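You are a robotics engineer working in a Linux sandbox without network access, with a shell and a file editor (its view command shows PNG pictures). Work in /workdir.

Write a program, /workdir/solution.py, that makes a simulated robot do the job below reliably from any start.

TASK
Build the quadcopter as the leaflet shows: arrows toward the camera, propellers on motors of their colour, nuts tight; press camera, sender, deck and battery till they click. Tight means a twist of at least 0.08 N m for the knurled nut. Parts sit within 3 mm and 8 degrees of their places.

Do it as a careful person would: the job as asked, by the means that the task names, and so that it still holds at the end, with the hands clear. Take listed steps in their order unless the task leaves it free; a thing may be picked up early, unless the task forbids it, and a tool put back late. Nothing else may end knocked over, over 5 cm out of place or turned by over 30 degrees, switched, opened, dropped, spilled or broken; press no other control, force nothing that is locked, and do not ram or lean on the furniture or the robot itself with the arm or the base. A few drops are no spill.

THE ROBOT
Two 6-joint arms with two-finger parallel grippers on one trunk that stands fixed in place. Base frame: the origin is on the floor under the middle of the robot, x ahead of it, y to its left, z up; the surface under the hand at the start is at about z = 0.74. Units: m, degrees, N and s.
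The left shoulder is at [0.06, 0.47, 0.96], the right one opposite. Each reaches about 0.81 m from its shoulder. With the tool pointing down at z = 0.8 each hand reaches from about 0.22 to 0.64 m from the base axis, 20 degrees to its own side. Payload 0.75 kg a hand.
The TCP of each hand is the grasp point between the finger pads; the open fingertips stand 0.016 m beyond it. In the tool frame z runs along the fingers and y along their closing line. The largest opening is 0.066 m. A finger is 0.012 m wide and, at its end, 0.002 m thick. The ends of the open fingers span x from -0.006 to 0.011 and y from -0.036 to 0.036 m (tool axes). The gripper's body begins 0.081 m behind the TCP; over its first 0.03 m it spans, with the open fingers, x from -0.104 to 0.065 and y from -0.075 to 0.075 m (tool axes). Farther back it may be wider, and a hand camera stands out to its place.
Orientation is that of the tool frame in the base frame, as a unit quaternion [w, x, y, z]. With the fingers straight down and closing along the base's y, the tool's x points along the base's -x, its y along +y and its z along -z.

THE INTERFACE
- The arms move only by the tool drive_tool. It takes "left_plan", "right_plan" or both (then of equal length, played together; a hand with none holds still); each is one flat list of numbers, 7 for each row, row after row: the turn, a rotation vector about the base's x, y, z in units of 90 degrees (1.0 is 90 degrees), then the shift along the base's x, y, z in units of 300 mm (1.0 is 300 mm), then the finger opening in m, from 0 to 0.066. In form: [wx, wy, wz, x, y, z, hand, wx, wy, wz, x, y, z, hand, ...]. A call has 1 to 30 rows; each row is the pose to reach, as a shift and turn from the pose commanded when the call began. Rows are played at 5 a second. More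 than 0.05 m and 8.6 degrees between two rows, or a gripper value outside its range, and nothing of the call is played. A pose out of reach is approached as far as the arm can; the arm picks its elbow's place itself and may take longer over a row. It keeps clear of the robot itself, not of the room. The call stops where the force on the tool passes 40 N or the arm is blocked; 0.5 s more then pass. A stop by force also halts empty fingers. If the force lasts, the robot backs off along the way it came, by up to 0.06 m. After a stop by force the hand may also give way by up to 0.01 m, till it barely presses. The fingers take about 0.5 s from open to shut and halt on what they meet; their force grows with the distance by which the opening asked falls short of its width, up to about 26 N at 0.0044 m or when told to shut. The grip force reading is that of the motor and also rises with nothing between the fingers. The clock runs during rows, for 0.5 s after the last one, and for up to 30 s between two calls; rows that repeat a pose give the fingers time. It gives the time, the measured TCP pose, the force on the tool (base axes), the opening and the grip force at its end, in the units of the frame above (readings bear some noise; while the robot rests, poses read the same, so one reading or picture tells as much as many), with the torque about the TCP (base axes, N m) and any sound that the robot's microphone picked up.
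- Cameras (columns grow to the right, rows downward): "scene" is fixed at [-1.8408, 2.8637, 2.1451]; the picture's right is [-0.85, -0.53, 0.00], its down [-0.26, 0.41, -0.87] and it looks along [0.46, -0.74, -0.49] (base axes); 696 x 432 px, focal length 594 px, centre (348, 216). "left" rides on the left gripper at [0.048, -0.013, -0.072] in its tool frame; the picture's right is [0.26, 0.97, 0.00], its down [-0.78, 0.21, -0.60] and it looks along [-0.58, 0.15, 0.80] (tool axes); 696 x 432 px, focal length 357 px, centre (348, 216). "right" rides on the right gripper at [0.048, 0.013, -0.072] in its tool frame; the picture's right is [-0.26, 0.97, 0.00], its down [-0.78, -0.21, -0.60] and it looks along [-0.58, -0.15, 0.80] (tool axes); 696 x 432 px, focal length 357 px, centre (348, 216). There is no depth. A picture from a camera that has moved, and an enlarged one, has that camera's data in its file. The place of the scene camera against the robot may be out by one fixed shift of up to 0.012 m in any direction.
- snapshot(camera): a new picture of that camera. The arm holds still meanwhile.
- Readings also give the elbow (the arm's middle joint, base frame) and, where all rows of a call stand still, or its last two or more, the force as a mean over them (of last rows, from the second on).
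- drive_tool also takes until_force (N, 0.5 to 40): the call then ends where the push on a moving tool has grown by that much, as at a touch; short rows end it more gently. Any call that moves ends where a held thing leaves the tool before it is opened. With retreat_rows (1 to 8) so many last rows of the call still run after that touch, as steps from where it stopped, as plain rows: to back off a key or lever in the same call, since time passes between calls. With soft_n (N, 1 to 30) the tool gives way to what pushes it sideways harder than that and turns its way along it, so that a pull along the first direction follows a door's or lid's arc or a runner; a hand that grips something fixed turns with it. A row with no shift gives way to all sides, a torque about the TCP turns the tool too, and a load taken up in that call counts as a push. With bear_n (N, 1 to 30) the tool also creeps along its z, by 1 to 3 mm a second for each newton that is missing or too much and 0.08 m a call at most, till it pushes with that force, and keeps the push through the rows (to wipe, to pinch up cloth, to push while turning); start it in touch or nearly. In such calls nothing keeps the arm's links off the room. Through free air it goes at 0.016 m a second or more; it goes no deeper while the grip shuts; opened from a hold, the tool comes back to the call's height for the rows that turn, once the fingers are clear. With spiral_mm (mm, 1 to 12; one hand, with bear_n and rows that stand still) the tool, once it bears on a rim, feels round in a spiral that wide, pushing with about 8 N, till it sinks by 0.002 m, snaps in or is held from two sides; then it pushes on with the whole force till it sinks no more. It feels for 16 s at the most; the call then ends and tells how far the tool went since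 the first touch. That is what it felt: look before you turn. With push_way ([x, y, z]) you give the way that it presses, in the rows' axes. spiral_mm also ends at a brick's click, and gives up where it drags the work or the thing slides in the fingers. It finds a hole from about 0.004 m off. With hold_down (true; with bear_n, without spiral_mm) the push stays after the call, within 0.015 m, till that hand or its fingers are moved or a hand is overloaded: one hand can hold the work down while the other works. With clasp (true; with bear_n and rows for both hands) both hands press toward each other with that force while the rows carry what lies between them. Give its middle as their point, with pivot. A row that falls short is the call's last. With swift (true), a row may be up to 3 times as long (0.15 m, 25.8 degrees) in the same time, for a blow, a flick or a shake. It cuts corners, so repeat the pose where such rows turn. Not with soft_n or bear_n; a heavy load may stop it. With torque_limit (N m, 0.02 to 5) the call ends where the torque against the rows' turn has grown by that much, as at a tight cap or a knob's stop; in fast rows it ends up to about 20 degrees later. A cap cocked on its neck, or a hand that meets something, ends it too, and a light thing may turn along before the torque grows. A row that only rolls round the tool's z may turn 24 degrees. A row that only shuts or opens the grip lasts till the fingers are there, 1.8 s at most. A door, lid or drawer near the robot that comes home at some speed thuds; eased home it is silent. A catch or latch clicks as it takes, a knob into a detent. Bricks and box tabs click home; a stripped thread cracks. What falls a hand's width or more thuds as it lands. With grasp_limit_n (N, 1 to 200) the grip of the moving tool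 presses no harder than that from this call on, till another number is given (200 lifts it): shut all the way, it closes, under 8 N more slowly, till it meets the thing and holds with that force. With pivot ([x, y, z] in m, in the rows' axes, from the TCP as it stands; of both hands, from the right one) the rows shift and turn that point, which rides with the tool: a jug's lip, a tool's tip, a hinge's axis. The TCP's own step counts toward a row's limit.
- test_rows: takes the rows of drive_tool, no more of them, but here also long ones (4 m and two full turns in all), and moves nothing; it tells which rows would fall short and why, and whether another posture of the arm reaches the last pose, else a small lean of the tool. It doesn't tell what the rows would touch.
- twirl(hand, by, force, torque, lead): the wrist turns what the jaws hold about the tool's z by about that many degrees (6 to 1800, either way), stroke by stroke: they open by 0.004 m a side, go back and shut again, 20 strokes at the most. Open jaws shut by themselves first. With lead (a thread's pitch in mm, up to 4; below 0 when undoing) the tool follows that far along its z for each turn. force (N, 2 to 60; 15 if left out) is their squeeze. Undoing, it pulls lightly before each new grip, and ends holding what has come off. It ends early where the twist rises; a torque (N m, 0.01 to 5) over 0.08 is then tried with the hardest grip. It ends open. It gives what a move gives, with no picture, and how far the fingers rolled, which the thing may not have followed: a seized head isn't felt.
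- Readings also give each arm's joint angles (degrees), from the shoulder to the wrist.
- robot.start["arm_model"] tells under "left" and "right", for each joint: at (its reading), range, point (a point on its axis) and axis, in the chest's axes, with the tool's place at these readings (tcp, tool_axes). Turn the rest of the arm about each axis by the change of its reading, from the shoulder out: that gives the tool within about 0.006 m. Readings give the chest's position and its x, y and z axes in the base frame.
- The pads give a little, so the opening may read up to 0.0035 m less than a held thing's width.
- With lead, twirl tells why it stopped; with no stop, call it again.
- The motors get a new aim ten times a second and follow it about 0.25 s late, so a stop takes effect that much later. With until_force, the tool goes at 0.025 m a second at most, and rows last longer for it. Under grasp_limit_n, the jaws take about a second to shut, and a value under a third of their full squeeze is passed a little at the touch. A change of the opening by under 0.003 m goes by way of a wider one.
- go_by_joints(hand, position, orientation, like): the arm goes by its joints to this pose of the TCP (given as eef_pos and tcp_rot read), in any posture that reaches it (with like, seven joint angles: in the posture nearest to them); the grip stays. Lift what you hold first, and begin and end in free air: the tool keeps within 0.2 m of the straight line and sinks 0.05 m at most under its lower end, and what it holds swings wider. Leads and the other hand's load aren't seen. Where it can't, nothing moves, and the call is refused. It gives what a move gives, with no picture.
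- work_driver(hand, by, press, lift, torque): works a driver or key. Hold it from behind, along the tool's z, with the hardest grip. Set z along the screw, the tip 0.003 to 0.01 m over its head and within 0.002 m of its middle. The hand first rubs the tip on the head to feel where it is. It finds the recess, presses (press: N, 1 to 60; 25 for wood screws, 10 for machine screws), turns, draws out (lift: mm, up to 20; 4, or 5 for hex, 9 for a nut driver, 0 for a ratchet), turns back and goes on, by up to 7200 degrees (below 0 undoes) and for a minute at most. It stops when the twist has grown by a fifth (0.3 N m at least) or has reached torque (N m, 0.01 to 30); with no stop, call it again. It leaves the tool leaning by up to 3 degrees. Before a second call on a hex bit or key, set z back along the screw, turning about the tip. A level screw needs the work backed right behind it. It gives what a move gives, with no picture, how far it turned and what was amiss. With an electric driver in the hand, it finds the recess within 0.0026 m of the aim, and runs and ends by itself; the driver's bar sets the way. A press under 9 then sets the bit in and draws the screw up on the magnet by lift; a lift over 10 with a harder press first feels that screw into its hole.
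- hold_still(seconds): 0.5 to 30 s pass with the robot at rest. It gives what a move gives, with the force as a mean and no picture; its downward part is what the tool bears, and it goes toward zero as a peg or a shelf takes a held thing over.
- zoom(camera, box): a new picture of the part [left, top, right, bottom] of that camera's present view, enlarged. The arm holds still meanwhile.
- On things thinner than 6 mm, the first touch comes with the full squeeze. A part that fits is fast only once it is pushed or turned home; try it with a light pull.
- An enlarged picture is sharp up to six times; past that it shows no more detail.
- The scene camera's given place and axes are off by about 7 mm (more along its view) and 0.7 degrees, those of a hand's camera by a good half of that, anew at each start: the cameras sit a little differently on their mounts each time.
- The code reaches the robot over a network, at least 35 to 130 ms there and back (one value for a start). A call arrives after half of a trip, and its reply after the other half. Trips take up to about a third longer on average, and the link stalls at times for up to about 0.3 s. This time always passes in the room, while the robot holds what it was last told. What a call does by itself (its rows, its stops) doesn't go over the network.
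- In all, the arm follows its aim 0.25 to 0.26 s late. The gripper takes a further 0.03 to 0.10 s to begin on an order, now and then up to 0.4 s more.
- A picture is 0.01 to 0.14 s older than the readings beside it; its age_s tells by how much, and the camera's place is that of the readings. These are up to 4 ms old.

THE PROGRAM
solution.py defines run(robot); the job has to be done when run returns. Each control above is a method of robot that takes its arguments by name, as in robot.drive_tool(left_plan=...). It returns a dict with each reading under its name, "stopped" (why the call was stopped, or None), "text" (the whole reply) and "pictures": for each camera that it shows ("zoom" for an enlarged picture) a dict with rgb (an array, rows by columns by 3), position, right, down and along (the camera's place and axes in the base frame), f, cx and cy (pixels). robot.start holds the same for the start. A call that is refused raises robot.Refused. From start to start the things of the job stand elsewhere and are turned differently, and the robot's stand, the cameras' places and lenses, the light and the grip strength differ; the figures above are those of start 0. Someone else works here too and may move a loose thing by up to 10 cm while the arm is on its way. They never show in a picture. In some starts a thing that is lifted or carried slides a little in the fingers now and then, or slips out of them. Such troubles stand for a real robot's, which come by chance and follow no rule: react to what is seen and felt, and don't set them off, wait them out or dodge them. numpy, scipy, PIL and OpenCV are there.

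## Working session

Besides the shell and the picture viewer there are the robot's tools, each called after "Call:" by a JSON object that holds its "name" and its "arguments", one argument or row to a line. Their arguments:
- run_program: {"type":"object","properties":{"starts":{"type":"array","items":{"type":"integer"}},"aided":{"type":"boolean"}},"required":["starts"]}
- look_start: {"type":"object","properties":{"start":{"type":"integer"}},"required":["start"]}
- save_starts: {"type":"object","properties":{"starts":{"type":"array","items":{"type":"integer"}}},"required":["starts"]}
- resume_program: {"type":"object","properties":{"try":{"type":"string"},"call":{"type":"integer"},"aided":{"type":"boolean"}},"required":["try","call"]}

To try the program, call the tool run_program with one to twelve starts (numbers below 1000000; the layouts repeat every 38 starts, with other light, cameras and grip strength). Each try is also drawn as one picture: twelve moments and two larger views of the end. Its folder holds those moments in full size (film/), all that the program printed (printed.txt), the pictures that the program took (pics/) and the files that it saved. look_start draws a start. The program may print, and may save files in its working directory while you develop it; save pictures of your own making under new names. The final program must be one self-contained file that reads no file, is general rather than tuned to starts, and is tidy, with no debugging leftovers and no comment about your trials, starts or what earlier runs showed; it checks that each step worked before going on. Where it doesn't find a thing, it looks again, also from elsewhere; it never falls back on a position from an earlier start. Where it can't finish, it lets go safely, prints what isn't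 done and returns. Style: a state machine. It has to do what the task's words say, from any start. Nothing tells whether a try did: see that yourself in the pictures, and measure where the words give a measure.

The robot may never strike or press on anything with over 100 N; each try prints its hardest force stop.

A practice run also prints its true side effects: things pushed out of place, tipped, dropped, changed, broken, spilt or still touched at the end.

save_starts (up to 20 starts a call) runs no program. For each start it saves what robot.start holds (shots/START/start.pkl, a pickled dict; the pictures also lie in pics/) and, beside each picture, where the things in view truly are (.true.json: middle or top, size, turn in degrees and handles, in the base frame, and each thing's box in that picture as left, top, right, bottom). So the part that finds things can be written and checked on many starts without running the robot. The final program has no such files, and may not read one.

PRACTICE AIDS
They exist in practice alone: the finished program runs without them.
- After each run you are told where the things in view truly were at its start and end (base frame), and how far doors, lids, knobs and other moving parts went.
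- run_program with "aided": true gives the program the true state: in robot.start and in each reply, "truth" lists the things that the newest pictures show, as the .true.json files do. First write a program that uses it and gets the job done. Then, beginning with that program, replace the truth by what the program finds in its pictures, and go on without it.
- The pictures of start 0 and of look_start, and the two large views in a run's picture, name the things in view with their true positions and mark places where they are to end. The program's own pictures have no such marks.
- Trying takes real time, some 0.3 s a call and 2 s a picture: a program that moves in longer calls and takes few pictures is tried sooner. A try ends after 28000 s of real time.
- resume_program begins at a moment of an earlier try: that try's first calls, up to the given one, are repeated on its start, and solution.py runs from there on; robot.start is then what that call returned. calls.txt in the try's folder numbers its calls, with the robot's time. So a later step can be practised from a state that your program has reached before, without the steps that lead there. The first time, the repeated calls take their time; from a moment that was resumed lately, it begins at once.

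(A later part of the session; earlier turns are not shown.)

```bash
cd /workdir; cat src/k_job.py
```

```text
# ---------------------------------------------------------------------------- the job

State = enum.Enum('State', 'START SURVEY CALIBRATE CHOOSE SEARCH APPROACH GRASP DRAG CARRY SET_DOWN '
                           'ALIGN INSERT PRESS PULL RELEASE INSPECT STRAIGHTEN SCREW TIGHTEN '
                           'RECOVER CHECK FINISH DONE')

SURVEY_POSES = ((0, 230, -22), (0, 420, -20), (-5, 530, -5), (-20, 540, 0), (-22, 430, -20),
                (-35, 270, -22), (-55, 380, -20), (-40, 480, -15), (-35, 610, 20), (-48, 580, 10),
                (-62, 500, -10))
MOST_MOVES, MOST_SURVEYS, MOST_SWINGS, ENOUGH_EDGES = 30, 3, 6, 55
TIGHT, WRIST_FRICTION, STROKE = 0.08, 0.04, 332


class Job:
    """The state machine. Each state is the method of its name and returns the next state."""

    def __init__(self, robot):
        self.robot, self.room = robot, Room()
        self.hands = [Hand(robot, hand, self.room) for hand in HANDS]
        self.planner = Planner(self.room, self.hands)
        self.calibration = Calibration(self.hands)
        self.steps = leaflet(FRAMES[0])
        self.hand, self.move, self.lost, self.views = self.hands[0], None, None, []
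        self.looked, self.moves, self.surveys, self.blind, self.swung = None, 0, 0, 0, []

    def run(self):
        state = State.START
        while state is not State.DONE and self.moves < MOST_MOVES + 10:
            try:
                state = getattr(self, state.name.lower())()
            except (Trouble, self.robot.Refused) as trouble:
                print(f'{state.name}: {trouble}')
                self.note_failure(state)
                state = State.RECOVER
        left = [step.kind.name for step in self.steps if not step.done]
        print('Not done: ' + ', '.join(left) if left else 'The quadcopter is built.')

    # ---- helpers

    def use(self, hand):
        """Makes one hand the working one, with the other out of its way."""
        self.hand = hand
        for other in self.hands:
            if other is not hand:
                other.park()
        return hand

    def nearest_hand(self, point):
        return min(self.hands, key=lambda hand: (not hand.load, norm(point - SHOULDER[hand.hand])))

    def lose(self, thing):
        self.lost = thing
        if thing in self.room.parts:
            self.room.parts.remove(thing)

    def finished(self, step):
        step.done = True
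        self.moves, self.surveys, self.planner.failures = 0, 0, []

    def fitted(self, part, step):
        step.part = part
        self.room.mount(part, step.seat)
        if step.kind is not NUT:
            self.finished(step)

    def clicked(self):
        step = self.move and self.move.step
        return bool(step and step.kind.clicks and (step.done or 'snap' in self.hand.sounds))

    def loose_nut(self):
        return next((step for step in self.steps if step.part and not step.done), None)

    def crooked_blade(self):
        return next((blade for blade in self.room.blades()
                     if abs(yaw_of(blade.seat)) > 4 and self.swung.count(blade) < MOST_SWINGS), None)

    def note_failure(self, state):
        self.moves += 1
        if state in (State.APPROACH, State.GRASP):
            self.planner.failures.append(self.move.start @ self.move.grasp.T)
        elif state in (State.INSERT, State.PRESS, State.PULL) and self.hand.tries > 1:
            self.planner.failures.append(self.move.goal @ self.move.grasp.T)

    # ---- looking closely

    def showing(self, view):
        """How many of the frame's edge samples should show past the fingers and other things."""
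        frame = self.room.frame
        return Outline(frame.shape, frame.T, view, self.room.around(frame)).weight.sum()

    def see(self, thing, views, reach, cov=None, least=0.22):
        """Corrects a thing's pose from close views, the newest first. Gives the quality, 0 if it isn't there."""
        kind, T = thing.kind, thing.T
        if cov is None:
            T, cov = self.room.expected(thing, reach, views[0])
        turns = [0]
        if reach > 6 and (kind.period or abs(T[2, 2]) < 0.9):
            turns += [-1, 1, -2, 2, -3, 3] if thing is self.room.frame else [-3, 3]
        fit = locate(thing.shape, [nudged(T, [0, 0, k * reach / 7.5, 0, 0, 0]) for k in turns], views, cov,
                     reach, self.room.around(thing))
        if reach > 4 and len(views) == 1:
            least = max(least, 0.25, kind.quality)
        if fit.quality < least or fit.support < 12 or kind is NUT and agreement(NUT.shape, [fit.T], views)[0] < 0.6:
            return 0
        if not kind.period:
            fit.T[:3, :3] = swing(T[:3, 2], fit.T[:3, 2]) @ T[:3, :3]
        self.room.put(thing, fit.T)
        return fit.quality

    def must_see(self, thing, views, reach):
        if not (self.see(thing, views, reach) or self.see(thing, views[:1], 2.5 * reach)):
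            self.lose(thing)
            raise Trouble(f'the {thing.kind.name} is not where it was')

    def see_load(self, view, cov=None):
        """Corrects how the load sits in the fingers. Unless it has slid, its distance is kept."""
        hand, load, before = self.hand, self.hand.load, self.hand.load.T
        sight, steady = unit(load.middle - view.eye), spread(0.7, 1, 1, 1)
        steady[3:, 3:] -= 0.998 * np.outer(sight, sight)
        quality = self.see(load, [view], 3, steady if cov is None else cov)
        slid = cov is None and norm(difference(load.T, before) / [3, 3, 3, 1, 1, 1]) > 1
        if slid or quality < 0.35:
            self.see(load, [view], 10, spread(8, 8, 4, 3), quality + (-0.02 if slid else 0.08))
        hand.hold = inv(hand.tool) @ load.T

    def see_blades(self, view):
        """Corrects how the mounted propellers are turned, from a view that has just shown the frame."""
        for blade in self.room.blades():
            T = inv(self.room.frame.T) @ true_turn(blade.shape, blade.T, view, self.room.around(blade))
            self.room.mount(blade, pose(blade.seat[:3, 3], rz(wrapped(2 * yaw_of(T)) / 2)))

    def see_assembly(self, reach):
        view = self.hand.look()
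        self.must_see(self.room.frame, [view], reach)
        self.see_blades(view)
        return view

    def sits(self, part, seat, view):
        """Whether a part is seen in its seat. Along the line of sight a picture tells less."""
        misfit = min((difference(T, self.room.frame.T @ seat) for T in part.T @ part.kind.symmetries), key=norm)
        sight = unit(part.middle - view.eye)
        return (norm(misfit[:3]) < 7 and norm(np.cross(misfit[3:], sight)) < 2
                and abs(misfit[3:] @ sight) < (2.8 if np.ptp(part.shape.corners[:, 0]) > 30 else 5))

    def adopt(self, part, view):
        """Takes a part as fitted if it is seen in an open seat and doesn't have to click."""
        for step in self.steps:
            if step.kind is part.kind and not (step.part or step.kind.clicks) and self.sits(part, step.seat, view):
                self.fitted(part, step)
                return True
        return False

    def misfit(self, view):
        """The turn and shift from the load to its seat, as far as a view shows them."""
        frame = self.room.frame
        self.see_load(view)
        if self.showing(view) > ENOUGH_EDGES:
            self.blind = 0 if self.see(frame, [view], 3) or self.see(frame, [view], 7) else self.blind + 1
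        if self.blind > 3:
            raise Trouble('the frame is not where it was')
        return difference(frame.T @ self.move.step.seat, self.hand.load.T)

    def over_goal(self, height):
        """The tool's pose with its load so high over its goal."""
        goal = self.room.frame.T @ self.move.step.seat if self.move.step else self.move.goal
        return raised(goal @ inv(self.hand.hold), height)

    def calibrate_on(self, view):
        """Learns from a view from afar if it shows the frame."""
        frame = self.room.frame
        fit, kind = find_frame(view, spread(3, 10, 50, 10))
        if frame and (fit.quality < 0.3 or kind is not frame.kind):
            fit = locate(frame.shape, [frame.T], [view], spread(2, 3, 10, 5), 15)
        if fit.quality > 0.3:
            if not frame:
                self.room.frame, self.steps = Thing(kind.shape, fit.T, kind), leaflet(kind)
            self.calibration.add(view, fit)
            self.room.frame.T = self.calibration.place

    def take_stock(self, views):
        """Finds the frame again, and missing parts. True if nothing is lost any more."""
        room, frame, before = self.room, self.room.frame, self.room.frame.T
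        for T in (before, likeliest_place(frame, views)):
            room.put(frame, T)
            near = sorted(views, key=self.showing, reverse=True)[:3]
            if near and self.showing(near[0]) > ENOUGH_EDGES and self.see(frame, near, 8, least=frame.kind.quality):
                room.put(frame, on_table(frame.T))
                self.lost = None if self.lost is frame else self.lost
                break
        else:
            room.put(frame, before)
        missing = self.lost and self.lost is not frame and room.missing(self.lost.kind)
        room.find_parts(views)
        if missing and room.missing(self.lost.kind) < missing:
            self.lost = None
        return not self.lost

    # ---- looking around

    def start(self):
        for hand in self.hands:
            hand.gain = white_balance([self.robot.start['pictures'][hand.hand]['rgb']])
            hand.follow([hand.rest], opening=OPEN)
            hand.jump(hand.rest)
        return State.SURVEY

    def survey(self):
        """Sweeps both hands over the table, each time a little differently."""
        first = not self.room.trays
        self.views, self.surveys = [], self.surveys + 1
        if self.surveys > MOST_SURVEYS:
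            self.moves = max(self.moves, MOST_MOVES)
            return State.FINISH
        aside = (0, 1, -1)[(self.surveys - first) % 3]
        for hand in self.hands:
            self.use(hand)
            views = []
            for azimuth, radius, pitch in SURVEY_POSES:
                R = rz((azimuth + 7 * aside) * SIDE[hand.hand])
                T = pose(SHOULDER[hand.hand] + R @ [radius, 0, 30], R @ ry(180 - pitch) @ rz(40 * aside))
                if first:
                    hand.follow([T], free=False)
                views.append(hand.look() if first else hand.look_from(T))
            self.views += views
            if first:
                hand.mount = find_mount(hand.hand, views)
                for view in views:
                    self.calibrate_on(hand.placed(view))
        if first:
            return State.CALIBRATE if self.room.frame else State.SURVEY
        self.take_stock(self.views)
        if self.lost is self.room.frame:
            return State.SURVEY
        self.lost = None
        return State.CHOOSE

    def calibrate(self):
        """Views the frame from all round to find the joints' offsets, then maps the table."""
        for hand in self.hands[::-1]:
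            for T in self.use(hand).viewpoints(self.room.frame.T[:3, 3], 280, 6):
                self.views.append(hand.look_from(T))
                self.calibrate_on(self.views[-1])
        self.views = [view.arm.placed(view) for view in self.views]
        self.room.survey(self.views)
        self.room.find_parts(self.views)
        return State.SURVEY if any(map(self.room.missing, KIT)) else State.CHOOSE

    def search(self):
        """Looks round the place where a thing was lost."""
        point = np.r_[self.lost.middle[:2], TABLE]
        hand = self.use(self.nearest_hand(point))
        views = [hand.look_from(T) for T in hand.viewpoints(point, 250, 4)]
        return State.CHOOSE if self.take_stock(views) else State.SURVEY

    def choose(self):
        steps = [step for step in self.steps if not step.done]
        self.views, self.moves = [], self.moves + 1
        if self.moves > MOST_MOVES:
            return State.FINISH
        if self.lost:
            return State.SEARCH
        if self.crooked_blade() and not self.hand.load:
            return State.STRAIGHTEN
        if self.loose_nut() and not self.hand.load:
            return State.SCREW
        if not steps:
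            return State.CHECK
        if not self.room.loose(steps[0].kind):
            return State.SURVEY
        self.move = self.planner.plan(steps)
        if self.move:
            self.take_over()
            return State.CARRY if self.hand.load else State.APPROACH
        print(f'There is no way to fit the {steps[0].kind.name} as things lie.')
        hand = self.use(self.nearest_hand(self.room.frame.middle))
        thing = hand.load or self.room.loose(steps[0].kind)[0]
        if hand.load:
            hand.let_go()
        self.lose(thing)
        return State.SEARCH

    def take_over(self):
        """Takes on the planned move's hand and its choice among the thing's like-looking poses."""
        self.room.put(self.move.thing, self.move.start)
        if self.use(self.move.hand).load:
            self.hand.hold = inv(self.hand.tool) @ self.move.start

    # ---- picking up

    def approach(self):
        """Goes over the thing and looks whether it is still there, with room round it."""
        hand, move, thing, kind = self.hand, self.move, self.move.thing, self.move.thing.kind
        hand.travel(hand.above(move.start @ move.grasp.T @ pose(-25 * UP), 20), OPEN)
        self.views = [hand.look()]
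        self.room.see_trays(self.views[0])
        self.must_see(thing, self.views, 14)
        frame = self.room.frame
        if 0 < norm(frame.middle - thing.middle) < 190 and self.showing(self.views[0]) > 3 * ENOUGH_EDGES:
            self.must_see(frame, self.views, 5)
        if kind.twins:
            thing.T = true_twin(kind, thing.T, self.views)
        if kind is NUT and abs(thing.T[2, 2]) > 0.9:
            thing.T = true_side(thing.T, self.views)
        if self.adopt(thing, self.views[0]):
            return State.CHOOSE
        tool, heights = thing.T @ move.grasp.T, self.room.heights(self.room.with_riders(thing))
        gap = self.planner.finger_room(tool[None], move.grasp.width, heights)[1][0]
        if norm(difference(thing.T, move.start)) > 12 or not hand.reaches(tool, 21):
            return State.CHOOSE
        if gap < min(move.start_gap, 8) and self.looked is not thing:
            self.looked = thing
            return State.CHOOSE
        self.move = move._replace(start_gap=gap or move.start_gap)
        return State.GRASP

    def grasp(self):
        """Goes down round the thing under the camera's eye, and shuts the fingers."""
        hand, thing, grasp = self.hand, self.move.thing, self.move.grasp
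        hand.line(raised(thing.T @ grasp.T, 16), 20, opening=grasp.width + 14)
        self.views.insert(0, hand.look())
        self.must_see(thing, self.views, 5)
        if self.move.start_gap < FINGER_ROOM[0][0]:
            hand.settle(raised(thing.T @ grasp.T, 13), opening=grasp.width + self.move.start_gap)
        for _ in range(3):
            hand.settle(thing.T @ grasp.T)
            self.must_see(thing, [hand.look()], 3)
            if norm((thing.T @ grasp.T - hand.tool)[:3, 3]) < 3:
                break
        else:
            raise Trouble(f'the fingers did not get round the {thing.kind.name}')
        hold = inv(hand.tool) @ thing.T
        hand.grip(0)
        if self.move.dragged:
            return State.DRAG
        if not -4 < hand.width - grasp.width < 1.5:
            raise Trouble(f'the fingers shut to {hand.width:.1f} mm on the {thing.kind.name}')
        hold[1, 3] = inv(grasp.T)[1, 3]
        hand.load, hand.hold, hand.held_width, hand.tries = thing, hold, grasp.width, 0
        self.room.put(thing, hand.tool @ hold)
        hand.withdraw(22)
        self.see_load(hand.look(), spread(1.5, 3, 1, 0.5))
        return State.CARRY

    def drag(self):
        hand, move = self.hand, self.move
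        hand.line(move.goal @ inv(move.start) @ hand.tool, 6, free=False)
        self.room.put(move.thing, move.goal)
        hand.grip(move.grasp.width + move.goal_gap)
        hand.withdraw()
        self.lose(move.thing)
        return State.SEARCH

    def carry(self):
        hand, step = self.hand, self.move.step
        hand.travel(hand.above(self.over_goal(0), 14 + (step.kind.entry if step else 8)))
        return State.ALIGN if step else State.SET_DOWN

    def set_down(self):
        hand = self.hand
        self.see_load(hand.look())
        hand.line(self.over_goal(6), 8, free=False)
        hand.line(self.over_goal(0), 3, free=False)
        hand.bear(2, apply(hand.tool, TIP))
        return State.RELEASE

    # ---- fitting

    def align(self):
        """Brings the part just over its pins or its pocket. If it hides the frame, peeks past it."""
        hand, frame, entry = self.hand, self.room.frame, self.move.step.kind.entry
        hand.sounds, hand.tries, self.blind = '', hand.tries + 1, 0
        view = hand.look()
        self.see_load(view)
        if self.showing(view) < ENOUGH_EDGES or not self.see(frame, [view], 12):
            aside = hand.above(shifted(hand.tool, 35 * unit(hand.tool[:3, 0] * [1, 1, 0])), 15)
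            self.must_see(frame, [hand.look_from(aside)], 12)
            view = hand.look_from(hand.above(self.over_goal(0), entry + 10))
        misfit = self.misfit(view)
        if norm(misfit[:5]) > 6 or -misfit[5] > entry + 24:
            hand.line(self.over_goal(entry + 10), 10)
            self.misfit(hand.look())
        hand.line(self.over_goal(entry + 2), 8)
        return State.INSERT

    def insert(self):
        """Bears lightly and slides by what the camera shows till the part sinks and comes to rest.
        Where it stands on a pin or a wall, taps all round that place."""
        hand, kind = self.hand, self.move.step.kind
        stuck, push, lowest = 0, 3.5, np.inf
        for _ in range(32):
            view = hand.look()
            misfit = self.misfit(view)
            height, off, touches = -misfit[5], norm(misfit[3:5]), hand.force[2] > 3.8
            sinks, lowest = height < lowest - 0.9, min(height, lowest)
            stuck = 0 if sinks else stuck + touches
            push = np.clip(push + 0.4 * max(4.5 - hand.force[2], -2) * (touches or not sinks), 2.5, 8)
            home = height < (kind.slides if stuck > 1 else 1.9 if touches else 0.4) and off < 2.2
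            if kind is NUT:
                across = norm(np.cross(misfit[3:], unit(hand.load.middle - view.eye)))
                home &= height < 0.7 + 0.25 * stuck and across < 1.1 + 0.2 * stuck
            if home or self.clicked():
                return State.PRESS if kind.clicks else State.RELEASE
            if off > 6 or norm(misfit[:2]) > 9 or stuck > 5 or height < -4:
                break
            slide = np.r_[misfit[2] * (kind.period > 0), (1 if touches else 0.7) * misfit[3:5]]
            threaded = 4 < height < kind.entry - 4.5
            if threaded and sinks and kind not in PROPELLERS.values():
                hand.line(raised(hand.tool, max(-0.5 - height, -18)), 5, free=False)
            elif touches and not sinks:
                radius = (0.7, 1.2, 0.5, 1.6, 0.9)[stuck - 1]
                ring = [np.r_[0, radius * rz(60 * k + 30 * stuck)[:2, 0]] for k in range(6)]
                hand.tap(push, hand.load.T[:3, 3], slide + np.array(ring + [np.zeros(3)]))
            else:
                hand.bear(push + threaded, hand.load.T[:3, 3], slide)
        raise Trouble(f'the {kind.name} does not go in')

    def press(self):
        """Presses ever harder till the part clicks."""
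        hand, forces = self.hand, [27, 21, 15, 10, 6]
        while not self.clicked():
            if not forces:
                return State.PULL
            hand.bear(forces.pop(), hand.load.T[:3, 3], rows=2)
        return State.RELEASE

    def pull(self):
        """Where no click was heard, lifts the part a little: it is fast if the frame comes with it."""
        hand, frame, step = self.hand, self.room.frame, self.move.step
        hand.bear(1, hand.load.T[:3, 3], rows=2)
        down, standing, sightings = hand.tool, frame.T, []
        hand.line(raised(down, 10), 3, free=False)
        view = hand.look()
        self.see_load(view)
        for T in (standing, hand.load.T @ inv(step.seat)):
            self.room.put(frame, T)
            quality = self.see(frame, [view], 3, spread(2, 1, 1, 1))
            sightings.append((quality, norm((frame.T @ step.seat - hand.load.T)[:3, 3]) < 4))
        self.room.put(frame, standing)
        if not max(sightings)[1]:
            raise Trouble(f'the {step.kind.name} does not click')
        self.finished(step)
        hand.line(down, 3, free=False)
        return State.RELEASE

    def release(self):
        hand, move = self.hand, self.move
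        self.room.put(move.thing, self.over_goal(0) @ hand.hold)
        if self.clicked():
            self.fitted(move.thing, move.step)
        hand.load, hand.sounds = None, ''
        hand.bear(1, apply(hand.tool, TIP))
        hand.grip(move.grasp.width + min(move.goal_gap, 8))
        hand.withdraw(35)
        return State.INSPECT

    def inspect(self):
        """Looks whether the thing has stayed where it was put."""
        thing, step = self.move.thing, self.move.step
        self.hand.grip(OPEN)
        view = self.see_assembly(5) if step else self.hand.look()
        if thing.seat is None:
            self.must_see(thing, [view], 5)
            if step and not self.adopt(thing, view):
                raise Trouble(f'the {thing.kind.name} does not sit in its place')
        return State.CHOOSE

    def straighten(self):
        """Swings a propeller back toward its place, with one blade loose between the fingers."""
        blade = self.crooked_blade()
        self.swung.append(blade)
        move = self.planner.straightening(blade)
        if not move:
            return State.CHOOSE
        hand, grasp = self.use(move.hand), move.grasp
        hand.travel(hand.above(blade.T @ grasp.T, 25), OPEN)
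        self.see_assembly(10)
        hand.line(raised(blade.T @ grasp.T, 12), 8, opening=grasp.width + move.start_gap)
        hand.settle(blade.T @ grasp.T)
        self.see_assembly(4)
        hand.grip(grasp.width + 1.5)
        for _ in range(3):
            self.room.mount(blade, blade.seat @ pose(R=rz(np.clip(-yaw_of(blade.seat), -SWING / 3, SWING / 3))))
            hand.settle(blade.T @ grasp.T, 3)
        hand.grip(grasp.width + move.goal_gap)
        hand.withdraw(35)
        hand.grip(OPEN)
        self.see_assembly(5)
        for step in self.steps:
            step.done &= step.kind is not NUT or norm((step.seat - blade.seat)[:2, 3]) > 1
        return State.CHOOSE

    # ---- screwing

    def on_nut(self, nut, aside=0.0):
        """The tool's pose at the start of a stroke, with the nut so far from the wrist's axis."""
        T = pose(nut.T[:3, 3] + (TIP[2] + 4) * UP, ry(180))
        return T @ pose(R=rz(-STROKE / 2 - self.hand.joints_for(T)[5])) @ pose(-aside * rz(35)[:, 0])

    def take_nut(self, nut, aside):
        hand = self.hand
        hand.roll(-STROKE / 2, 30)
        self.must_see(self.room.frame, [hand.look()], 4)
        if norm((self.on_nut(nut, aside) - hand.tool)[:3, 3] * [1, 1, 0.5]) > 1.1:
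            hand.settle(self.on_nut(nut, aside))

    def turn_nut(self, nut, angle, **options):
        hand, start = self.hand, self.hand.q[5]
        hand.roll(hand.aim[5] + angle, 0, **options)
        if not 12 < hand.width < 18:
            raise Trouble('the fingers lost the nut')
        nut.seat = raised(nut.seat, max(THREAD * (start - hand.q[5]) / 360, NUT_TIGHT - nut.seat[2, 3]))

    def screw(self):
        """Runs a nut down in long strokes till it is nearly on the propeller."""
        step = self.loose_nut()
        nut, hand = step.part, self.use(self.nearest_hand(step.part.middle))
        hand.travel(hand.above(self.on_nut(nut), 25), OPEN)
        if not self.see(nut, [self.see_assembly(10)], 5):
            step.part = None
            self.lose(nut)
            raise Trouble('the nut has come off')
        if self.crooked_blade():
            return State.STRAIGHTEN
        self.room.mount(nut, nut.seat)
        hand.line(self.on_nut(nut), 6, opening=30)
        for _ in range(8):
            left = 360 * (nut.seat[2, 3] - NUT_TIGHT - 0.3) / THREAD
            if left < 30 or hand.stopped:
                break
            self.take_nut(nut, 0)
            self.turn_nut(nut, min(left, STROKE), torque_limit=0.06)
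        return State.TIGHTEN

    def tighten(self):
        """Turns on by small steps, with the nut well within the pads, till the wrist feels it is tight."""
        hand, step = self.hand, self.loose_nut()
        for spare in (0.04, 0.03, 0.015, 0):
            self.take_nut(step.part, 2)
            twists = [0]
            for _ in range(13):
                self.turn_nut(step.part, 7)
                twists.append(hand.twist())
                if np.mean(twists[-2:]) > TIGHT + WRIST_FRICTION + spare:
                    step.seat = step.part.seat = pose([*step.seat[:2, 3], NUT_TIGHT])
                    self.finished(step)
                    hand.grip(30)
                    hand.withdraw(35)
                    return State.CHOOSE
        raise Trouble('the nut does not get tight')

    # ---- ending

    def recover(self):
        """Gets the working hand back into free air."""
        if self.hand.load and self.clicked():
            return State.RELEASE
        for hand in self.hands:
            if hand.dropped:
                self.lose(hand.load)
                hand.load = None
        hand = self.hand
        if not hand.load:
            hand.grip(hand.width + 8)
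        if hand.pressed or hand.clearances([hand.tool], hand.obstacles())[0] < 12:
            hand.withdraw(15)
        return State.CHOOSE

    def check(self):
        """Looks the propellers and nuts over from both sides."""
        frame, views = self.room.frame, []
        for hand in self.hands:
            views += [hand.look_from(T) for T in self.use(hand).viewpoints(frame.middle, 230, 2)]
        verdicts = {step: [] for step in self.steps if step.seat[2, 3] >= MOTOR_TOP and not step.kind.clicks}
        for view in views:
            if self.see(frame, [view], 8):
                self.see_blades(view)
                for step, verdict in verdicts.items():
                    if self.see(step.part, [view], 3):
                        verdict.append(self.sits(step.part, step.seat, view))
        if self.crooked_blade():
            return State.CHOOSE
        for step, verdict in verdicts.items():
            step.done = any(verdict) or not verdict
        self.moves = MOST_MOVES
        return State.FINISH

    def finish(self):
        """Sets down what is still held and takes the hands away."""
        for hand in self.hands:
            if hand.load:
                self.hand, self.move = hand, self.planner.dropping(hand.load)
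                if self.move and self.moves < MOST_MOVES + 5:
                    self.take_over()
                    self.carry()
                hand.let_go()
        for hand in self.hands:
            hand.park()
        return State.DONE


def run(robot):
    Job(robot).run()
```

```bash
cd /workdir
cat src/e_arm.py src/j_hand.py; grep -A1 -E "^([A-Z_]+:|There is)" runs/027_*/out.txt | grep -E "(:[A-Z_]+:|There is)" | cut -c1-150 | head -70
```

```text
# ---------------------------------------------------------------------------- one arm

COMPLIANCE = np.array([0.12, 0.141, 0.107, 0.7, 0.45, 0.7])


class Trouble(Exception):
    """Something didn't go as planned."""


class Arm:
    """Drives one arm by its joints, against their sag, friction and zero offsets."""

    def __init__(self, robot, hand):
        self.robot, self.hand = robot, hand
        self.offsets, self.mount, self.gain = np.zeros(6), nominal_mount(hand), np.ones(3)
        self.bias = np.zeros(6)
        self.opening, self.sounds, self.aim_known = OPEN, '', False
        self.read(robot.start)
        self.aim = self.q.copy()

    def read(self, reply):
        hand = self.hand
        q = np.array(reply[hand + '_joint angles'])[[0, 1, 3, 4, 5, 6]] * JOINT_SIGN[hand]
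        place = forward(hand, q)[:3, 3]
        J = jacobian(hand, q, place)[3:]
        miss = 1e3 * np.array(reply[hand + '_eef_pos']) - place
        self.q = q + J.T @ np.linalg.solve(J @ J.T + 12 * np.eye(3), miss)
        self.width = 1e3 * reply[hand + '_width']
        self.force = np.array(reply[hand + '_contact_force'])
        self.torque = np.array(reply[hand + '_wrist_torque'])
        self.stopped = reply['stopped'] or ''
        self.sounds += str(reply.get('heard') or '')

    @property
    def tool(self):
        return forward(self.hand, self.q + self.offsets)

    @property
    def pressed(self):
        """Whether the force is more than the joints' friction, which shows most along a stretched arm."""
        return norm(self.force * [0.6, 0.6, 1]) > 10

    def joints_for(self, T):
        return inverse(self.hand, T) - self.offsets

    def reaches(self, T, bend=24.0):
        """Whether a pose, or each of a stack, is within reach with room to spare."""
        q = self.joints_for(T)
        return ((q > JOINT_LOW) & (q < JOINT_HIGH)).all(-1) & (q[..., 2] > bend)

    def aim_for(self, q, step):
        """The aim that brings the joints to q by this step."""
        sag, band = slack(self.hand, q)
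        return q - sag - self.bias + band * np.clip(step / [0.1, 0.15, 0.4, 0.2, 0.2, 0.4], -1, 1)

    def play(self, aims, openings=None, **options):
        """Plays joint aims as rows; False if the call was stopped."""
        openings = [self.opening] * len(aims) if openings is None else openings
        for first in range(0, len(aims), 30):
            start, rows = forward(self.hand, self.aim), []
            for aim, opening in list(zip(aims, openings))[first:first + 30]:
                step = difference(forward(self.hand, aim), start)
                rows += [*step[:3] / 90, *step[3:] / 300, min(opening, OPEN) / 1e3]
                self.aim, self.opening = aim, opening
            self.read(self.robot.drive_tool(**{self.hand + '_plan': [float(v) for v in rows]},
                                            **options))
            if self.stopped:
                self.aim, self.aim_known = self.aim_for(self.q, np.zeros(6)), False
                return False
        return True

    def steps(self, a, b, least=1):
        """Aims from a to b, each within one row's reach of the last."""
        for count in itertools.count(least):
            aims = np.linspace(a, b, count + 1)
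            poses = [forward(self.hand, aim) for aim in aims]
            gaps = np.array([difference(*pair) for pair in zip(poses, poses[1:])]).reshape(-1, 2, 3)
            if (np.linalg.norm(gaps, axis=2) < [8.2, 47]).all() and np.abs(b - a).max() < 20 * count:
                return list(aims[1:])

    def follow(self, poses, pace=40.0, opening=None, free=True):
        """Goes through tool poses at pace mm a row. A free move also teaches the joints' bias."""
        aims, last = [self.aim], self.q
        for q in self.joints_for(np.array(poses)):
            if not (np.abs(q) < 174).all():
                raise Trouble('a pose is out of reach')
            shift = norm(forward(self.hand, q)[:3, 3] - forward(self.hand, last)[:3, 3])
            aims += self.steps(aims[-1], self.aim_for(q, q - last), 1 + int(shift / pace))
            last = q
        if not self.play(aims[1:], None if opening is None else [opening] * len(aims)):
            raise Trouble(self.stopped)
        if norm(poses[-1][:3, 3] - self.tool[:3, 3]) > 9 and self.pressed:
            raise Trouble('something is in the way of the hand')
        if free and self.force[2] < 6:
            self.bias = self.bias + (0.3 if shift < 30 else 0.1) * np.clip(self.q - last, -0.6, 0.6)

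    def line(self, T, pace=40.0, **options):
        start = self.tool
        way = difference(T, start)
        count = 1 + int(norm(way[3:]) / 25)
        self.follow([nudged(start, way * (k + 1) / count) for k in range(count)], pace, **options)

    def settle(self, T, pace=8.0, **options):
        """Goes straight to a pose and corrects what is left."""
        for _ in range(3):
            self.line(T, pace, **options)
            if self.force[2] > 7.5 or not 0.9 < norm(difference(T, self.tool)[3:]) < 8:
                break

    def roll(self, angle, opening, **options):
        """Sets the fingers, then turns the last joint to an angle. The others are eased lest they creep."""
        eased = self.aim_for(self.q, np.zeros(6))[:5]
        aims = np.linspace([*eased, self.aim[5]], [*eased, angle], 2 + int(abs(angle - self.aim[5]) / 23))
        aims = list(aims[int(opening == self.opening):])
        self.play(aims, [opening] * len(aims), **options)

    def twist(self):
        """The torque against a rising last joint."""
        return -self.torque @ self.tool[:3, 2]

    def bearing(self, force, point, slide, before=np.zeros(3)):
        """The aim that presses a point straight down from here, while the wrist alone turns it
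        by slide[0] degrees and shifts it by slide[1:], coming from the slide before."""
        J = jacobian(self.hand, self.q + self.offsets, point)
        wrist = np.linalg.solve(J[2:5, 3:].T @ J[2:5, 3:] + 0.03 * np.eye(3), J[2:5, 3:].T)
        aim = self.aim_for(self.q + np.r_[0, 0, 0, wrist @ slide],
                           np.r_[0, 0.15 * force, 0, wrist @ (slide - before)])
        return aim - force * np.degrees(J[5]) / 1e3 * COMPLIANCE

    def bear(self, force, point, slide=np.zeros(3), rows=1):
        if not self.play(self.steps(self.aim, self.bearing(force, point, slide), rows)):
            raise Trouble(self.stopped)

    def tap(self, force, point, slides):
        """Eases a point, slides it and presses it down again, once for each slide."""
        aims = [self.bearing(push, point, slide, before)
                for before, slide in zip([np.zeros(3), *slides], slides)
                for push in (-0.4, -0.4, force, force)]
        if not self.play(aims):
            raise Trouble(self.stopped)

    def jump(self, T):
        """Goes to a pose in free air by the robot's own joint move, which also resets the aim."""
        q = self.joints_for(T)
        self.bias = np.zeros(6)
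        aim = self.aim_for(q, q - self.q)
        T = forward(self.hand, aim)
        turned = np.roll(Rotation.from_matrix(T[:3, :3]).as_quat(), 1)
        self.read(self.robot.go_by_joints(hand=self.hand, position=(T[:3, 3] / 1e3).tolist(),
                                          orientation=turned.tolist()))
        self.aim, self.aim_known = aim, not self.stopped

    def look(self):
        reply = self.robot.snapshot(camera=self.hand)
        self.sounds += str(reply.get('heard') or '')
        view = View(reply['pictures'][self.hand], self.gain, self.mount, self.tool,
                    Shape(finger_solids(self.width, 0.8)))
        view.arm, view.q = self, self.q
        return view

    def placed(self, view):
        """Puts an earlier view where it was taken, by what is now known of the arm."""
        view.mount = self.mount
        view.move(forward(self.hand, view.q + self.offsets))
        return view

    def grip(self, opening):
        self.play([self.aim], [opening])
# ---------------------------------------------------------------------------- a hand in the room

class Hand(Arm):
    """An arm that finds its way through the room and knows what it holds, and how."""

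    def __init__(self, robot, hand, room):
        super().__init__(robot, hand)
        self.room, self.load, self.hold, self.held_width = room, None, None, 0.0
        self.tries = 0
        self.rest = pose([300, 470 * SIDE[hand], 1020], ry(180))

    @property
    def dropped(self):
        return self.load is not None and (
            'left the tool' in self.stopped or self.width < 0.6 * self.held_width)

    def play(self, aims, openings=None, **options):
        done = super().play(aims, openings, **options)
        if self.load:
            self.room.put(self.load, self.tool @ self.hold)
        if self.dropped:
            raise Trouble(f'the {self.load.kind.name} slipped out of the fingers')
        return done

    def clearances(self, tools, heights, margin=10):
        """How far the gripper and its load stay above everything, at each of some poses."""
        width = round(self.width) if self.load else OPEN
        points = np.concatenate(gripper_points(width, width))[::2]
        if self.load:
            points = np.r_[points, apply(self.hold, self.room.points_of(self.load))]
        return heights.clearance(apply_all(np.array(tools), points), margin)

    def obstacles(self):
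        return self.room.heights(self.room.with_riders(self.load) if self.load else ())

    def within_reach(self, T, inward=0.0):
        """A pose drawn toward the shoulder by so much, or as far as it takes to reach it."""
        toward = unit((SHOULDER[self.hand] - T[:3, 3]) * [1, 1, 0])
        poses = np.array([shifted(T, toward * (inward + more)) for more in range(0, 90, 3)])
        return poses[(self.joints_for(poses)[:, 2] > 22).argmax()]

    def above(self, T, least):
        """The lowest free pose that is at least so high over T."""
        poses = [raised(T, least + more) for more in range(0, 80, 5)]
        free = self.clearances(poses, self.obstacles(), 6) > 7
        return self.within_reach(poses[free.argmax()])

    def travel(self, T, opening=None):
        """Goes to a pose in free air by the lowest way that clears everything."""
        if not self.aim_known:
            self.jump(self.within_reach(raised(self.tool, 15)))
        heights, ends, best = self.obstacles(), (self.tool, T), (-np.inf, [T])
        first, last = np.minimum(self.clearances(ends, heights) - 3, 16)
        low = min(end[2, 3] for end in ends)
        for lift, inward in sorted(itertools.product(range(0, 300, 12), (0, 50, 130)), key=sum):
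            turns = [self.within_reach(raised(end, max(0, low + lift - end[2, 3])), inward) for end in ends]
            q = self.joints_for(np.array([ends[0], *turns, T]))
            if not np.isfinite(q).all():
                continue
            spare = min(self.clearances([forward(self.hand, between + self.offsets) for between in
                                         np.linspace(a, b, 3 + int(norm((b - a) * [2, 2, 2, 1, 1, 0.5]) / 4))],
                                        heights).min() - wanted
                        for a, b, wanted in zip(q, q[1:], (first, 16, last)))
            if spare > best[0]:
                best = spare, [way for way, end in zip(turns, ends) if norm(way - end) > 3] + [T]
            if spare >= 0:
                break
        self.follow(best[1], 15 if self.load is self.room.frame else 40, opening, free=False)

    def withdraw(self, height=45.0):
        self.line(self.above(self.tool, height), 12, free=self.load is not self.room.frame)

    def let_go(self):
        """Lowers the load on to whatever is under it and leaves it there."""
        with contextlib.suppress(Trouble):
            self.line(raised(self.tool, -self.clearances([self.tool], self.obstacles(), 0)[0]), 6, free=False)
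        self.load = None
        self.grip(self.width + 8)
        self.withdraw()

    def park(self):
        if norm(self.tool - self.rest) > 25:
            self.travel(self.rest, None if self.load else OPEN)

    def viewpoints(self, point, distance, count):
        """Free poses that show a point from different sides and with different rolls of the wrist."""
        angles = np.array(list(itertools.product(range(-180, 180, 10), range(-35, 41, 5))))
        sight = self.mount[:3, 3] + distance * unit([-0.54, 0.14 * SIDE[self.hand], 0.83])
        poses = np.array([pose(point, rz(yaw) @ ry(180 - pitch)) for yaw, pitch in angles]) @ pose(-sight)
        good = self.reaches(poses) & (self.clearances(poses, self.obstacles(), 20) > 40)
        good &= poses[:, 0, 3] - 100 * poses[:, 0, 2] > 240
        rolls = self.joints_for(poses)[:, 5]
        for k, roll in enumerate(np.linspace(-125, 125, count) * (1 if self.q[5] < 0 else -1)):
            if good.any():
                misfit = np.abs(rolls - roll) + 1.5 * np.abs(angles[:, 1] - (-30, 10)[k % 2])
                best = np.where(good, misfit, np.inf).argmin()
                good &= np.abs(angles - angles[best]).sum(1) > 20
                yield poses[best]

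    def look_from(self, T):
        self.travel(T, None if self.load else OPEN)
        return self.look()
runs/027_start116/out.txt:INSERT: the flight board does not go in
runs/027_start116/out.txt:TIGHTEN: the nut does not get tight
runs/027_start116/out.txt:TIGHTEN: the nut does not get tight
runs/027_start116/out.txt:TIGHTEN: the nut does not get tight
runs/027_start116/out.txt:GRASP: the nut is not where it was
runs/027_start116/out.txt:TIGHTEN: the nut does not get tight
runs/027_start118/out.txt:CARRY: the flight board slipped out of the fingers
runs/027_start118/out.txt:SET_DOWN: something is in the way of the hand
runs/027_start118/out.txt:SET_DOWN: stopped in row 3 (right hand): the force on the tool passed its limit at 40 N (the readings are from after the sto
runs/027_start118/out.txt:SET_DOWN: something is in the way of the hand
runs/027_start118/out.txt:SET_DOWN: something is in the way of the hand
runs/027_start118/out.txt:SET_DOWN: something is in the way of the hand
runs/027_start118/out.txt:SET_DOWN: something is in the way of the hand
runs/027_start118/out.txt:SET_DOWN: something is in the way of the hand
runs/027_start118/out.txt:SET_DOWN: something is in the way of the hand
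runs/027_start118/out.txt:SET_DOWN: something is in the way of the hand
runs/027_start118/out.txt:SET_DOWN: something is in the way of the hand
runs/027_start118/out.txt:SET_DOWN: something is in the way of the hand
runs/027_start118/out.txt:SET_DOWN: something is in the way of the hand
runs/027_start118/out.txt:SET_DOWN: something is in the way of the hand
runs/027_start118/out.txt:SET_DOWN: something is in the way of the hand
runs/027_start118/out.txt:SET_DOWN: something is in the way of the hand
runs/027_start119/out.txt:GRASP: something is in the way of the hand
runs/027_start119/out.txt:TIGHTEN: the nut does not get tight
runs/027_start119/out.txt:TIGHTEN: the nut does not get tight
runs/027_start121/out.txt:APPROACH: the nut is not where it was
runs/027_start121/out.txt:TIGHTEN: the nut does not get tight
runs/027_start121/out.txt:TIGHTEN: the nut does not get tight
runs/027_start121/out.txt:TIGHTEN: the nut does not get tight
runs/027_start121/out.txt:TIGHTEN: the nut does not get tight
runs/027_start124/out.txt:TIGHTEN: the nut does not get tight
runs/027_start124/out.txt:TIGHTEN: the nut does not get tight
runs/027_start124/out.txt:TIGHTEN: the nut does not get tight
runs/027_start124/out.txt:TIGHTEN: the nut does not get tight
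runs/027_start124/out.txt:TIGHTEN: the nut does not get tight
runs/027_start124/out.txt:INSERT: the battery does not go in
runs/027_start128/out.txt:TIGHTEN: the nut does not get tight
runs/027_start128/out.txt:TIGHTEN: the nut does not get tight
runs/027_start128/out.txt:TIGHTEN: the nut does not get tight
runs/027_start130/out.txt:APPROACH: the spacer is not where it was
runs/027_start130/out.txt:APPROACH: the spacer is not where it was
runs/027_start130/out.txt:INSERT: the sender does not go in
runs/027_start130/out.txt:INSERT: the sender does not go in
runs/027_start130/out.txt:INSERT: the sender does not go in
runs/027_start130/out.txt:INSERT: the sender does not go in
runs/027_start130/out.txt:INSERT: the sender does not go in
runs/027_start130/out.txt:INSERT: the sender does not go in
runs/027_start130/out.txt:INSERT: the sender does not go in
runs/027_start130/out.txt:INSERT: the sender does not go in
runs/027_start130/out.txt:PULL: the sender does not click
runs/027_start130/out.txt:GRASP: the fingers did not get round the frame
runs/027_start130/out.txt:GRASP: the fingers did not get round the frame
runs/027_start130/out.txt:APPROACH: the frame is not where it was
runs/027_start136/out.txt:GRASP: stopped in row 2 (right hand): the force on the tool passed its limit at 55 N (the readings are from after the stop);
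runs/027_start141/out.txt:TIGHTEN: the nut does not get tight
runs/027_start141/out.txt:TIGHTEN: the nut does not get tight
runs/027_start141/out.txt:TIGHTEN: the nut does not get tight
runs/027_start145/out.txt:TIGHTEN: the nut does not get tight
```

```bash
cd /workdir/dev; grep -c "does not get tight" ../runs/026_*/out.txt | head -12; python t_sink.py 027 | head -30; cat t_sink.py | head -30; cat t_screw.py | head -40
```

```text
../runs/026_start105/out.txt:0
../runs/026_start55/out.txt:0
../runs/026_start56/out.txt:0
../runs/026_start58/out.txt:0
../runs/026_start59/out.txt:0
../runs/026_start62/out.txt:0
../runs/026_start64/out.txt:0
../runs/026_start66/out.txt:0
../runs/026_start68/out.txt:0
../runs/026_start72/out.txt:0
../runs/026_start73/out.txt:0
../runs/026_start79/out.txt:0
start116 [-1.6 -0.1  0.   0.6  0.8] Fz free [1.1 2.7 3.6]
start119 [-3.1 -0.1  0.2  0.5  0.7] Fz free [1.1 2.8 5.5]
start120 [-1.6 -0.4  0.1  0.5  1.4] Fz free [0.8 2.6 7. ]
start121 [-4.8 -0.4  0.1  1.1  2.2] Fz free [0.8 2.7 4.3]
start124 [-1.  -0.1  0.3  0.5  1. ] Fz free [1.  3.1 5.1]
start128 [-2.1 -0.6  0.2  0.6  1. ] Fz free [0.7 2.7 4.8]
start136 [-0.3 -0.1  0.2  0.8  1.2] Fz free [1.  3.2 6.7]
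start141 [-1.  -0.1  0.1  0.7  1. ] Fz free [1.  3.  6.9]
start145 [-1.3 -0.1  0.3  3.2  3.8] Fz free [1.3 3.5 6.6]
start146 [-0.6 -0.   0.3  0.7  1.9] Fz free [0.7 2.5 4.8]
from rp import *
for d in sorted(glob.glob(f'/workdir/runs/{sys.argv[1]}_*')):
    L=[e for e in load(d) if e['name']=='drive_tool' and e['r']]; S=[]; F=[]
    for a,b in zip(L,L[1:]):
        h='left' if 'left_plan' in b['kw'] else 'right'
        if b['tag'] in('screw','tighten') and b['r'][h+'_joint angles'][6]-a['r'][h+'_joint angles'][6] and abs(b['r'][h+'_joint angles'][6]-a['r'][h+'_joint angles'][6])>100 and .025<b['r'][h+'_width']<.04: S.append(1e3*(b['r'][h+'_eef_pos'][2]-a['r'][h+'_eef_pos'][2]))
        if b['tag'] in('approach','carry','grasp'): F.append(b['r'][h+'_contact_force'][2])
    if S: print(d[-8:],np.round(np.percentile(S,[0,10,50,90,100]),1),'Fz free',np.round(np.percentile(F,[50,95,99]),1))
from rp import *
import sys
for d in sorted(glob.glob('/workdir/runs/'+sys.argv[1]+'_start*')):
    L=load(d); out=None; k=0; ws=[]
    for e in L:
        x=e['r']
        if e['tag']!='screw':
            if out: print(d[-2:],out)
            out=None; k=0; ws=[]; continue
        if 'right_width' not in x or e['name']!='drive_tool': continue
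        h='right' if 'right_plan' in e['kw'] else 'left'; w=x[h+'_width']*1e3; tz=x[h+'_wrist_torque'][2]; q=x[h+'_joint angles'][-1]
        if 'torque_limit' in e['kw']:
            k+=1; ws.append(w)
            if x['stopped']: out=(out or '')+f"#{e['n']} k{k} wmin{min(ws[:-1] or [0]):.1f} q{q:.0f} w{w:.1f} t{tz:.2f} {x.get('heard') or ''}"
        elif out and w<20: out+=f' |{q:.0f} {w:.1f} {tz:.2f}'
```

```bash
cd /workdir/dev; cat dbg.py; cat cl.py; cat seg.py; diff ../old/src_026/e_arm.py ../src/e_arm.py
```

```text
import sys,time,pickle,traceback
sys.path.insert(0,'/workdir/dev')
from rec import Rec
np.set_printoptions(precision=1,suppress=True,linewidth=170)
def run(robot):
    robot=Rec(robot); real=sys.stdout; sys.stdout=open('out.txt','w',buffering=1); t0=time.time(); fits=open('fits.pkl','wb'); job=Job(robot); cur=[None]; G=globals()
    def wrap(name):
        f=getattr(Job,name)
        def g(s):
            robot.tag=name; m=s.move
            if name=='approach' or name=='carry' and cur[0]=='choose':
                print(f"MOVE {m.thing.kind.name} {m.hand.hand} cost {m.cost:.1f} tilt",*[round(180-tilt_of(T@m.grasp.T)) for T in(m.start,m.goal)],'gaps',m.start_gap,m.goal_gap,'from',m.start[:3,3],'to',m.goal[:3,3],'seat' if m.step else 'drag' if m.dragged else 'spot')
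            if name=='choose': pickle.dump(dict(n=robot._n,ground=s.room.ground[::4,::4],bare=s.room.bare[::4,::4],edge=s.room.edge,F=s.room.frame.T,trays=[t.T for t in s.room.trays],parts=[(t.kind.name,t.T,t.seat) for t in s.room.parts],done=[x.done for x in s.steps],arms={h.hand:(h.offsets,h.mount,h.gain) for h in s.hands}),open(f'state{robot._n:04d}.pkl','wb'))
            print(f'#{robot._n} {name} {time.time()-t0:.0f}s'); cur[0]=name
            r=f(s)
            if name=='tighten': print('   NOTE twist',*TW,s.hand.sounds); TW.clear()
            if name in('insert','press','pull'): print('   sounds',s.hand.sounds,'F',s.hand.force,'tq',s.hand.torque.round(2).tolist())
            if name=='calibrate': print('   offsets',*[h.offsets for h in s.hands],np.array(s.calibration.trusts),'missing',[k.name for k in KIT if s.room.missing(k)])
            return r
        setattr(Job,name,g)
    for st in State:
        if st.name!='DONE': wrap(st.name.lower())
    pl=Arm.placed
    def pl2(s,v):
        v=pl(s,v); pickle.dump(dict(view=v.n,hand=s.hand,tool=v.tool,q=v.q,mount=s.mount,gain=s.gain,width=v.width,f=v.f,tag=cur[0]),fits); return v
    Arm.placed=pl2
    look=Arm.look
    def look2(s):
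        v=look(s); v.n=robot._n-1; v.width=s.width; pickle.dump(dict(view=v.n,hand=s.hand,tool=v.tool,q=s.q,mount=s.mount,gain=s.gain,width=s.width,f=v.f,tag=cur[0]),fits); return v
    Arm.look=look2
    loc=G['locate']; names={k.shape:k.name for k in [*KIT,*FRAMES]}
    def locate2(shape,guesses,views,cov,reach,others=(),**kw):
        f=loc(shape,guesses,views,cov,reach,others,**kw); names[job.room.frame.shape]='frame'; nm=names.get(shape)
        if reach==2: return f
        pickle.dump(dict(fit=nm,views=[v.n for v in views],T=f.T,guess=guesses[0],cov=cov,reach=reach,q=f.quality,support=f.support,others=[(names.get(a),T) for a,T in others if a in names],tag=cur[0]),fits); fits.flush()
        print(f'     {views[0].n} {nm} q{f.quality:.2f} s{f.support:.0f}',difference(f.T,guesses[0])); return f
    G['locate']=locate2
    mf=Job.misfit
    def misfit2(s,*a):
        m=mf(s,*a); print('   MISFIT',s.hand.load.kind.name,m,'F',s.hand.force,s.hand.sounds); pickle.dump(dict(misfit=m,kind=s.hand.load.kind.name,n=robot._n-1,tool=s.hand.tool,hand=s.hand.hand,tag=cur[0],hold=s.hand.hold),fits); return m
    Job.misfit=misfit2
    tw=Arm.twist
    TW=[]
    def tw2(s): t=tw(s); TW.append(f'{100*t:.0f}'+f'(w{s.width:.1f})'*int(abs(s.width-14.8)>.5)); return t
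    sb=Job.see_blades
    def sb2(s,v):
        sb(s,v)
        if s.room.blades(): print('   blades',*[f'{yaw_of(b.seat):.1f}' for b in s.room.blades()])
    Job.see_blades=sb2
    Arm.twist=tw2
    if 'PATCH' in G: PATCH(job,robot)
    try: job.run()
    except Exception: traceback.print_exc(file=sys.stdout); print('CRASH',file=real)
    print('left',sum(not s.done for s in job.steps),f'{time.time()-t0:.0f}s cpu {time.process_time():.0f}',file=real)
"""cl.py run hand a-b: calls"""
from rp import *
np.set_printoptions(precision=1,suppress=True,linewidth=170)
L=load('/workdir/runs/'+sys.argv[1]); h=sys.argv[2]; a,b=map(int,sys.argv[3].split('-'))
for e in L[a:b+1]:
    R=e['r']
    if R and h+'_eef_pos' in R and e['name']!='snapshot': print(e['n'],e['tag'],np.array(R[h+'_eef_pos'])*1e3,R[h+'_contact_force'],f"w{R[h+'_width']*1e3:.1f}",R[h+'_joint angles'][6],R.get('heard') or '',(R['stopped'] or '')[:50])
"""seg.py run a-b: raw trace between calls"""
import sys,re
L=open(f'/workdir/runs/{sys.argv[1]}/out.txt').read().split('\n')
for s in sys.argv[2:]:
  a,b=map(int,s.split('-')); n=0; k=0
  for l in L:
    m=re.match(r'(?:#|     )(\d+) ',l)
    if m: n=int(m[1])
    if a<=n<=b and k<60: k+=1; print(re.sub(r' +',' ',l)[:170])
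94c94
<         if free:
---
>         if free and self.force[2] < 6:
107c107
<             if not 0.9 < norm(difference(T, self.tool)[3:]) < 8:
---
>             if self.force[2] > 7.5 or not 0.9 < norm(difference(T, self.tool)[3:]) < 8:
111,112c111,113
<         """Sets the fingers, then turns the last joint alone to an angle."""
<         aims = np.linspace(self.aim, [*self.aim[:5], angle], 2 + int(abs(angle - self.aim[5]) / 23))
---
>         """Sets the fingers, then turns the last joint to an angle. The others are eased lest they creep."""
>         eased = self.aim_for(self.q, np.zeros(6))[:5]
>         aims = np.linspace([*eased, self.aim[5]], [*eased, angle], 2 + int(abs(angle - self.aim[5]) / 23))
```

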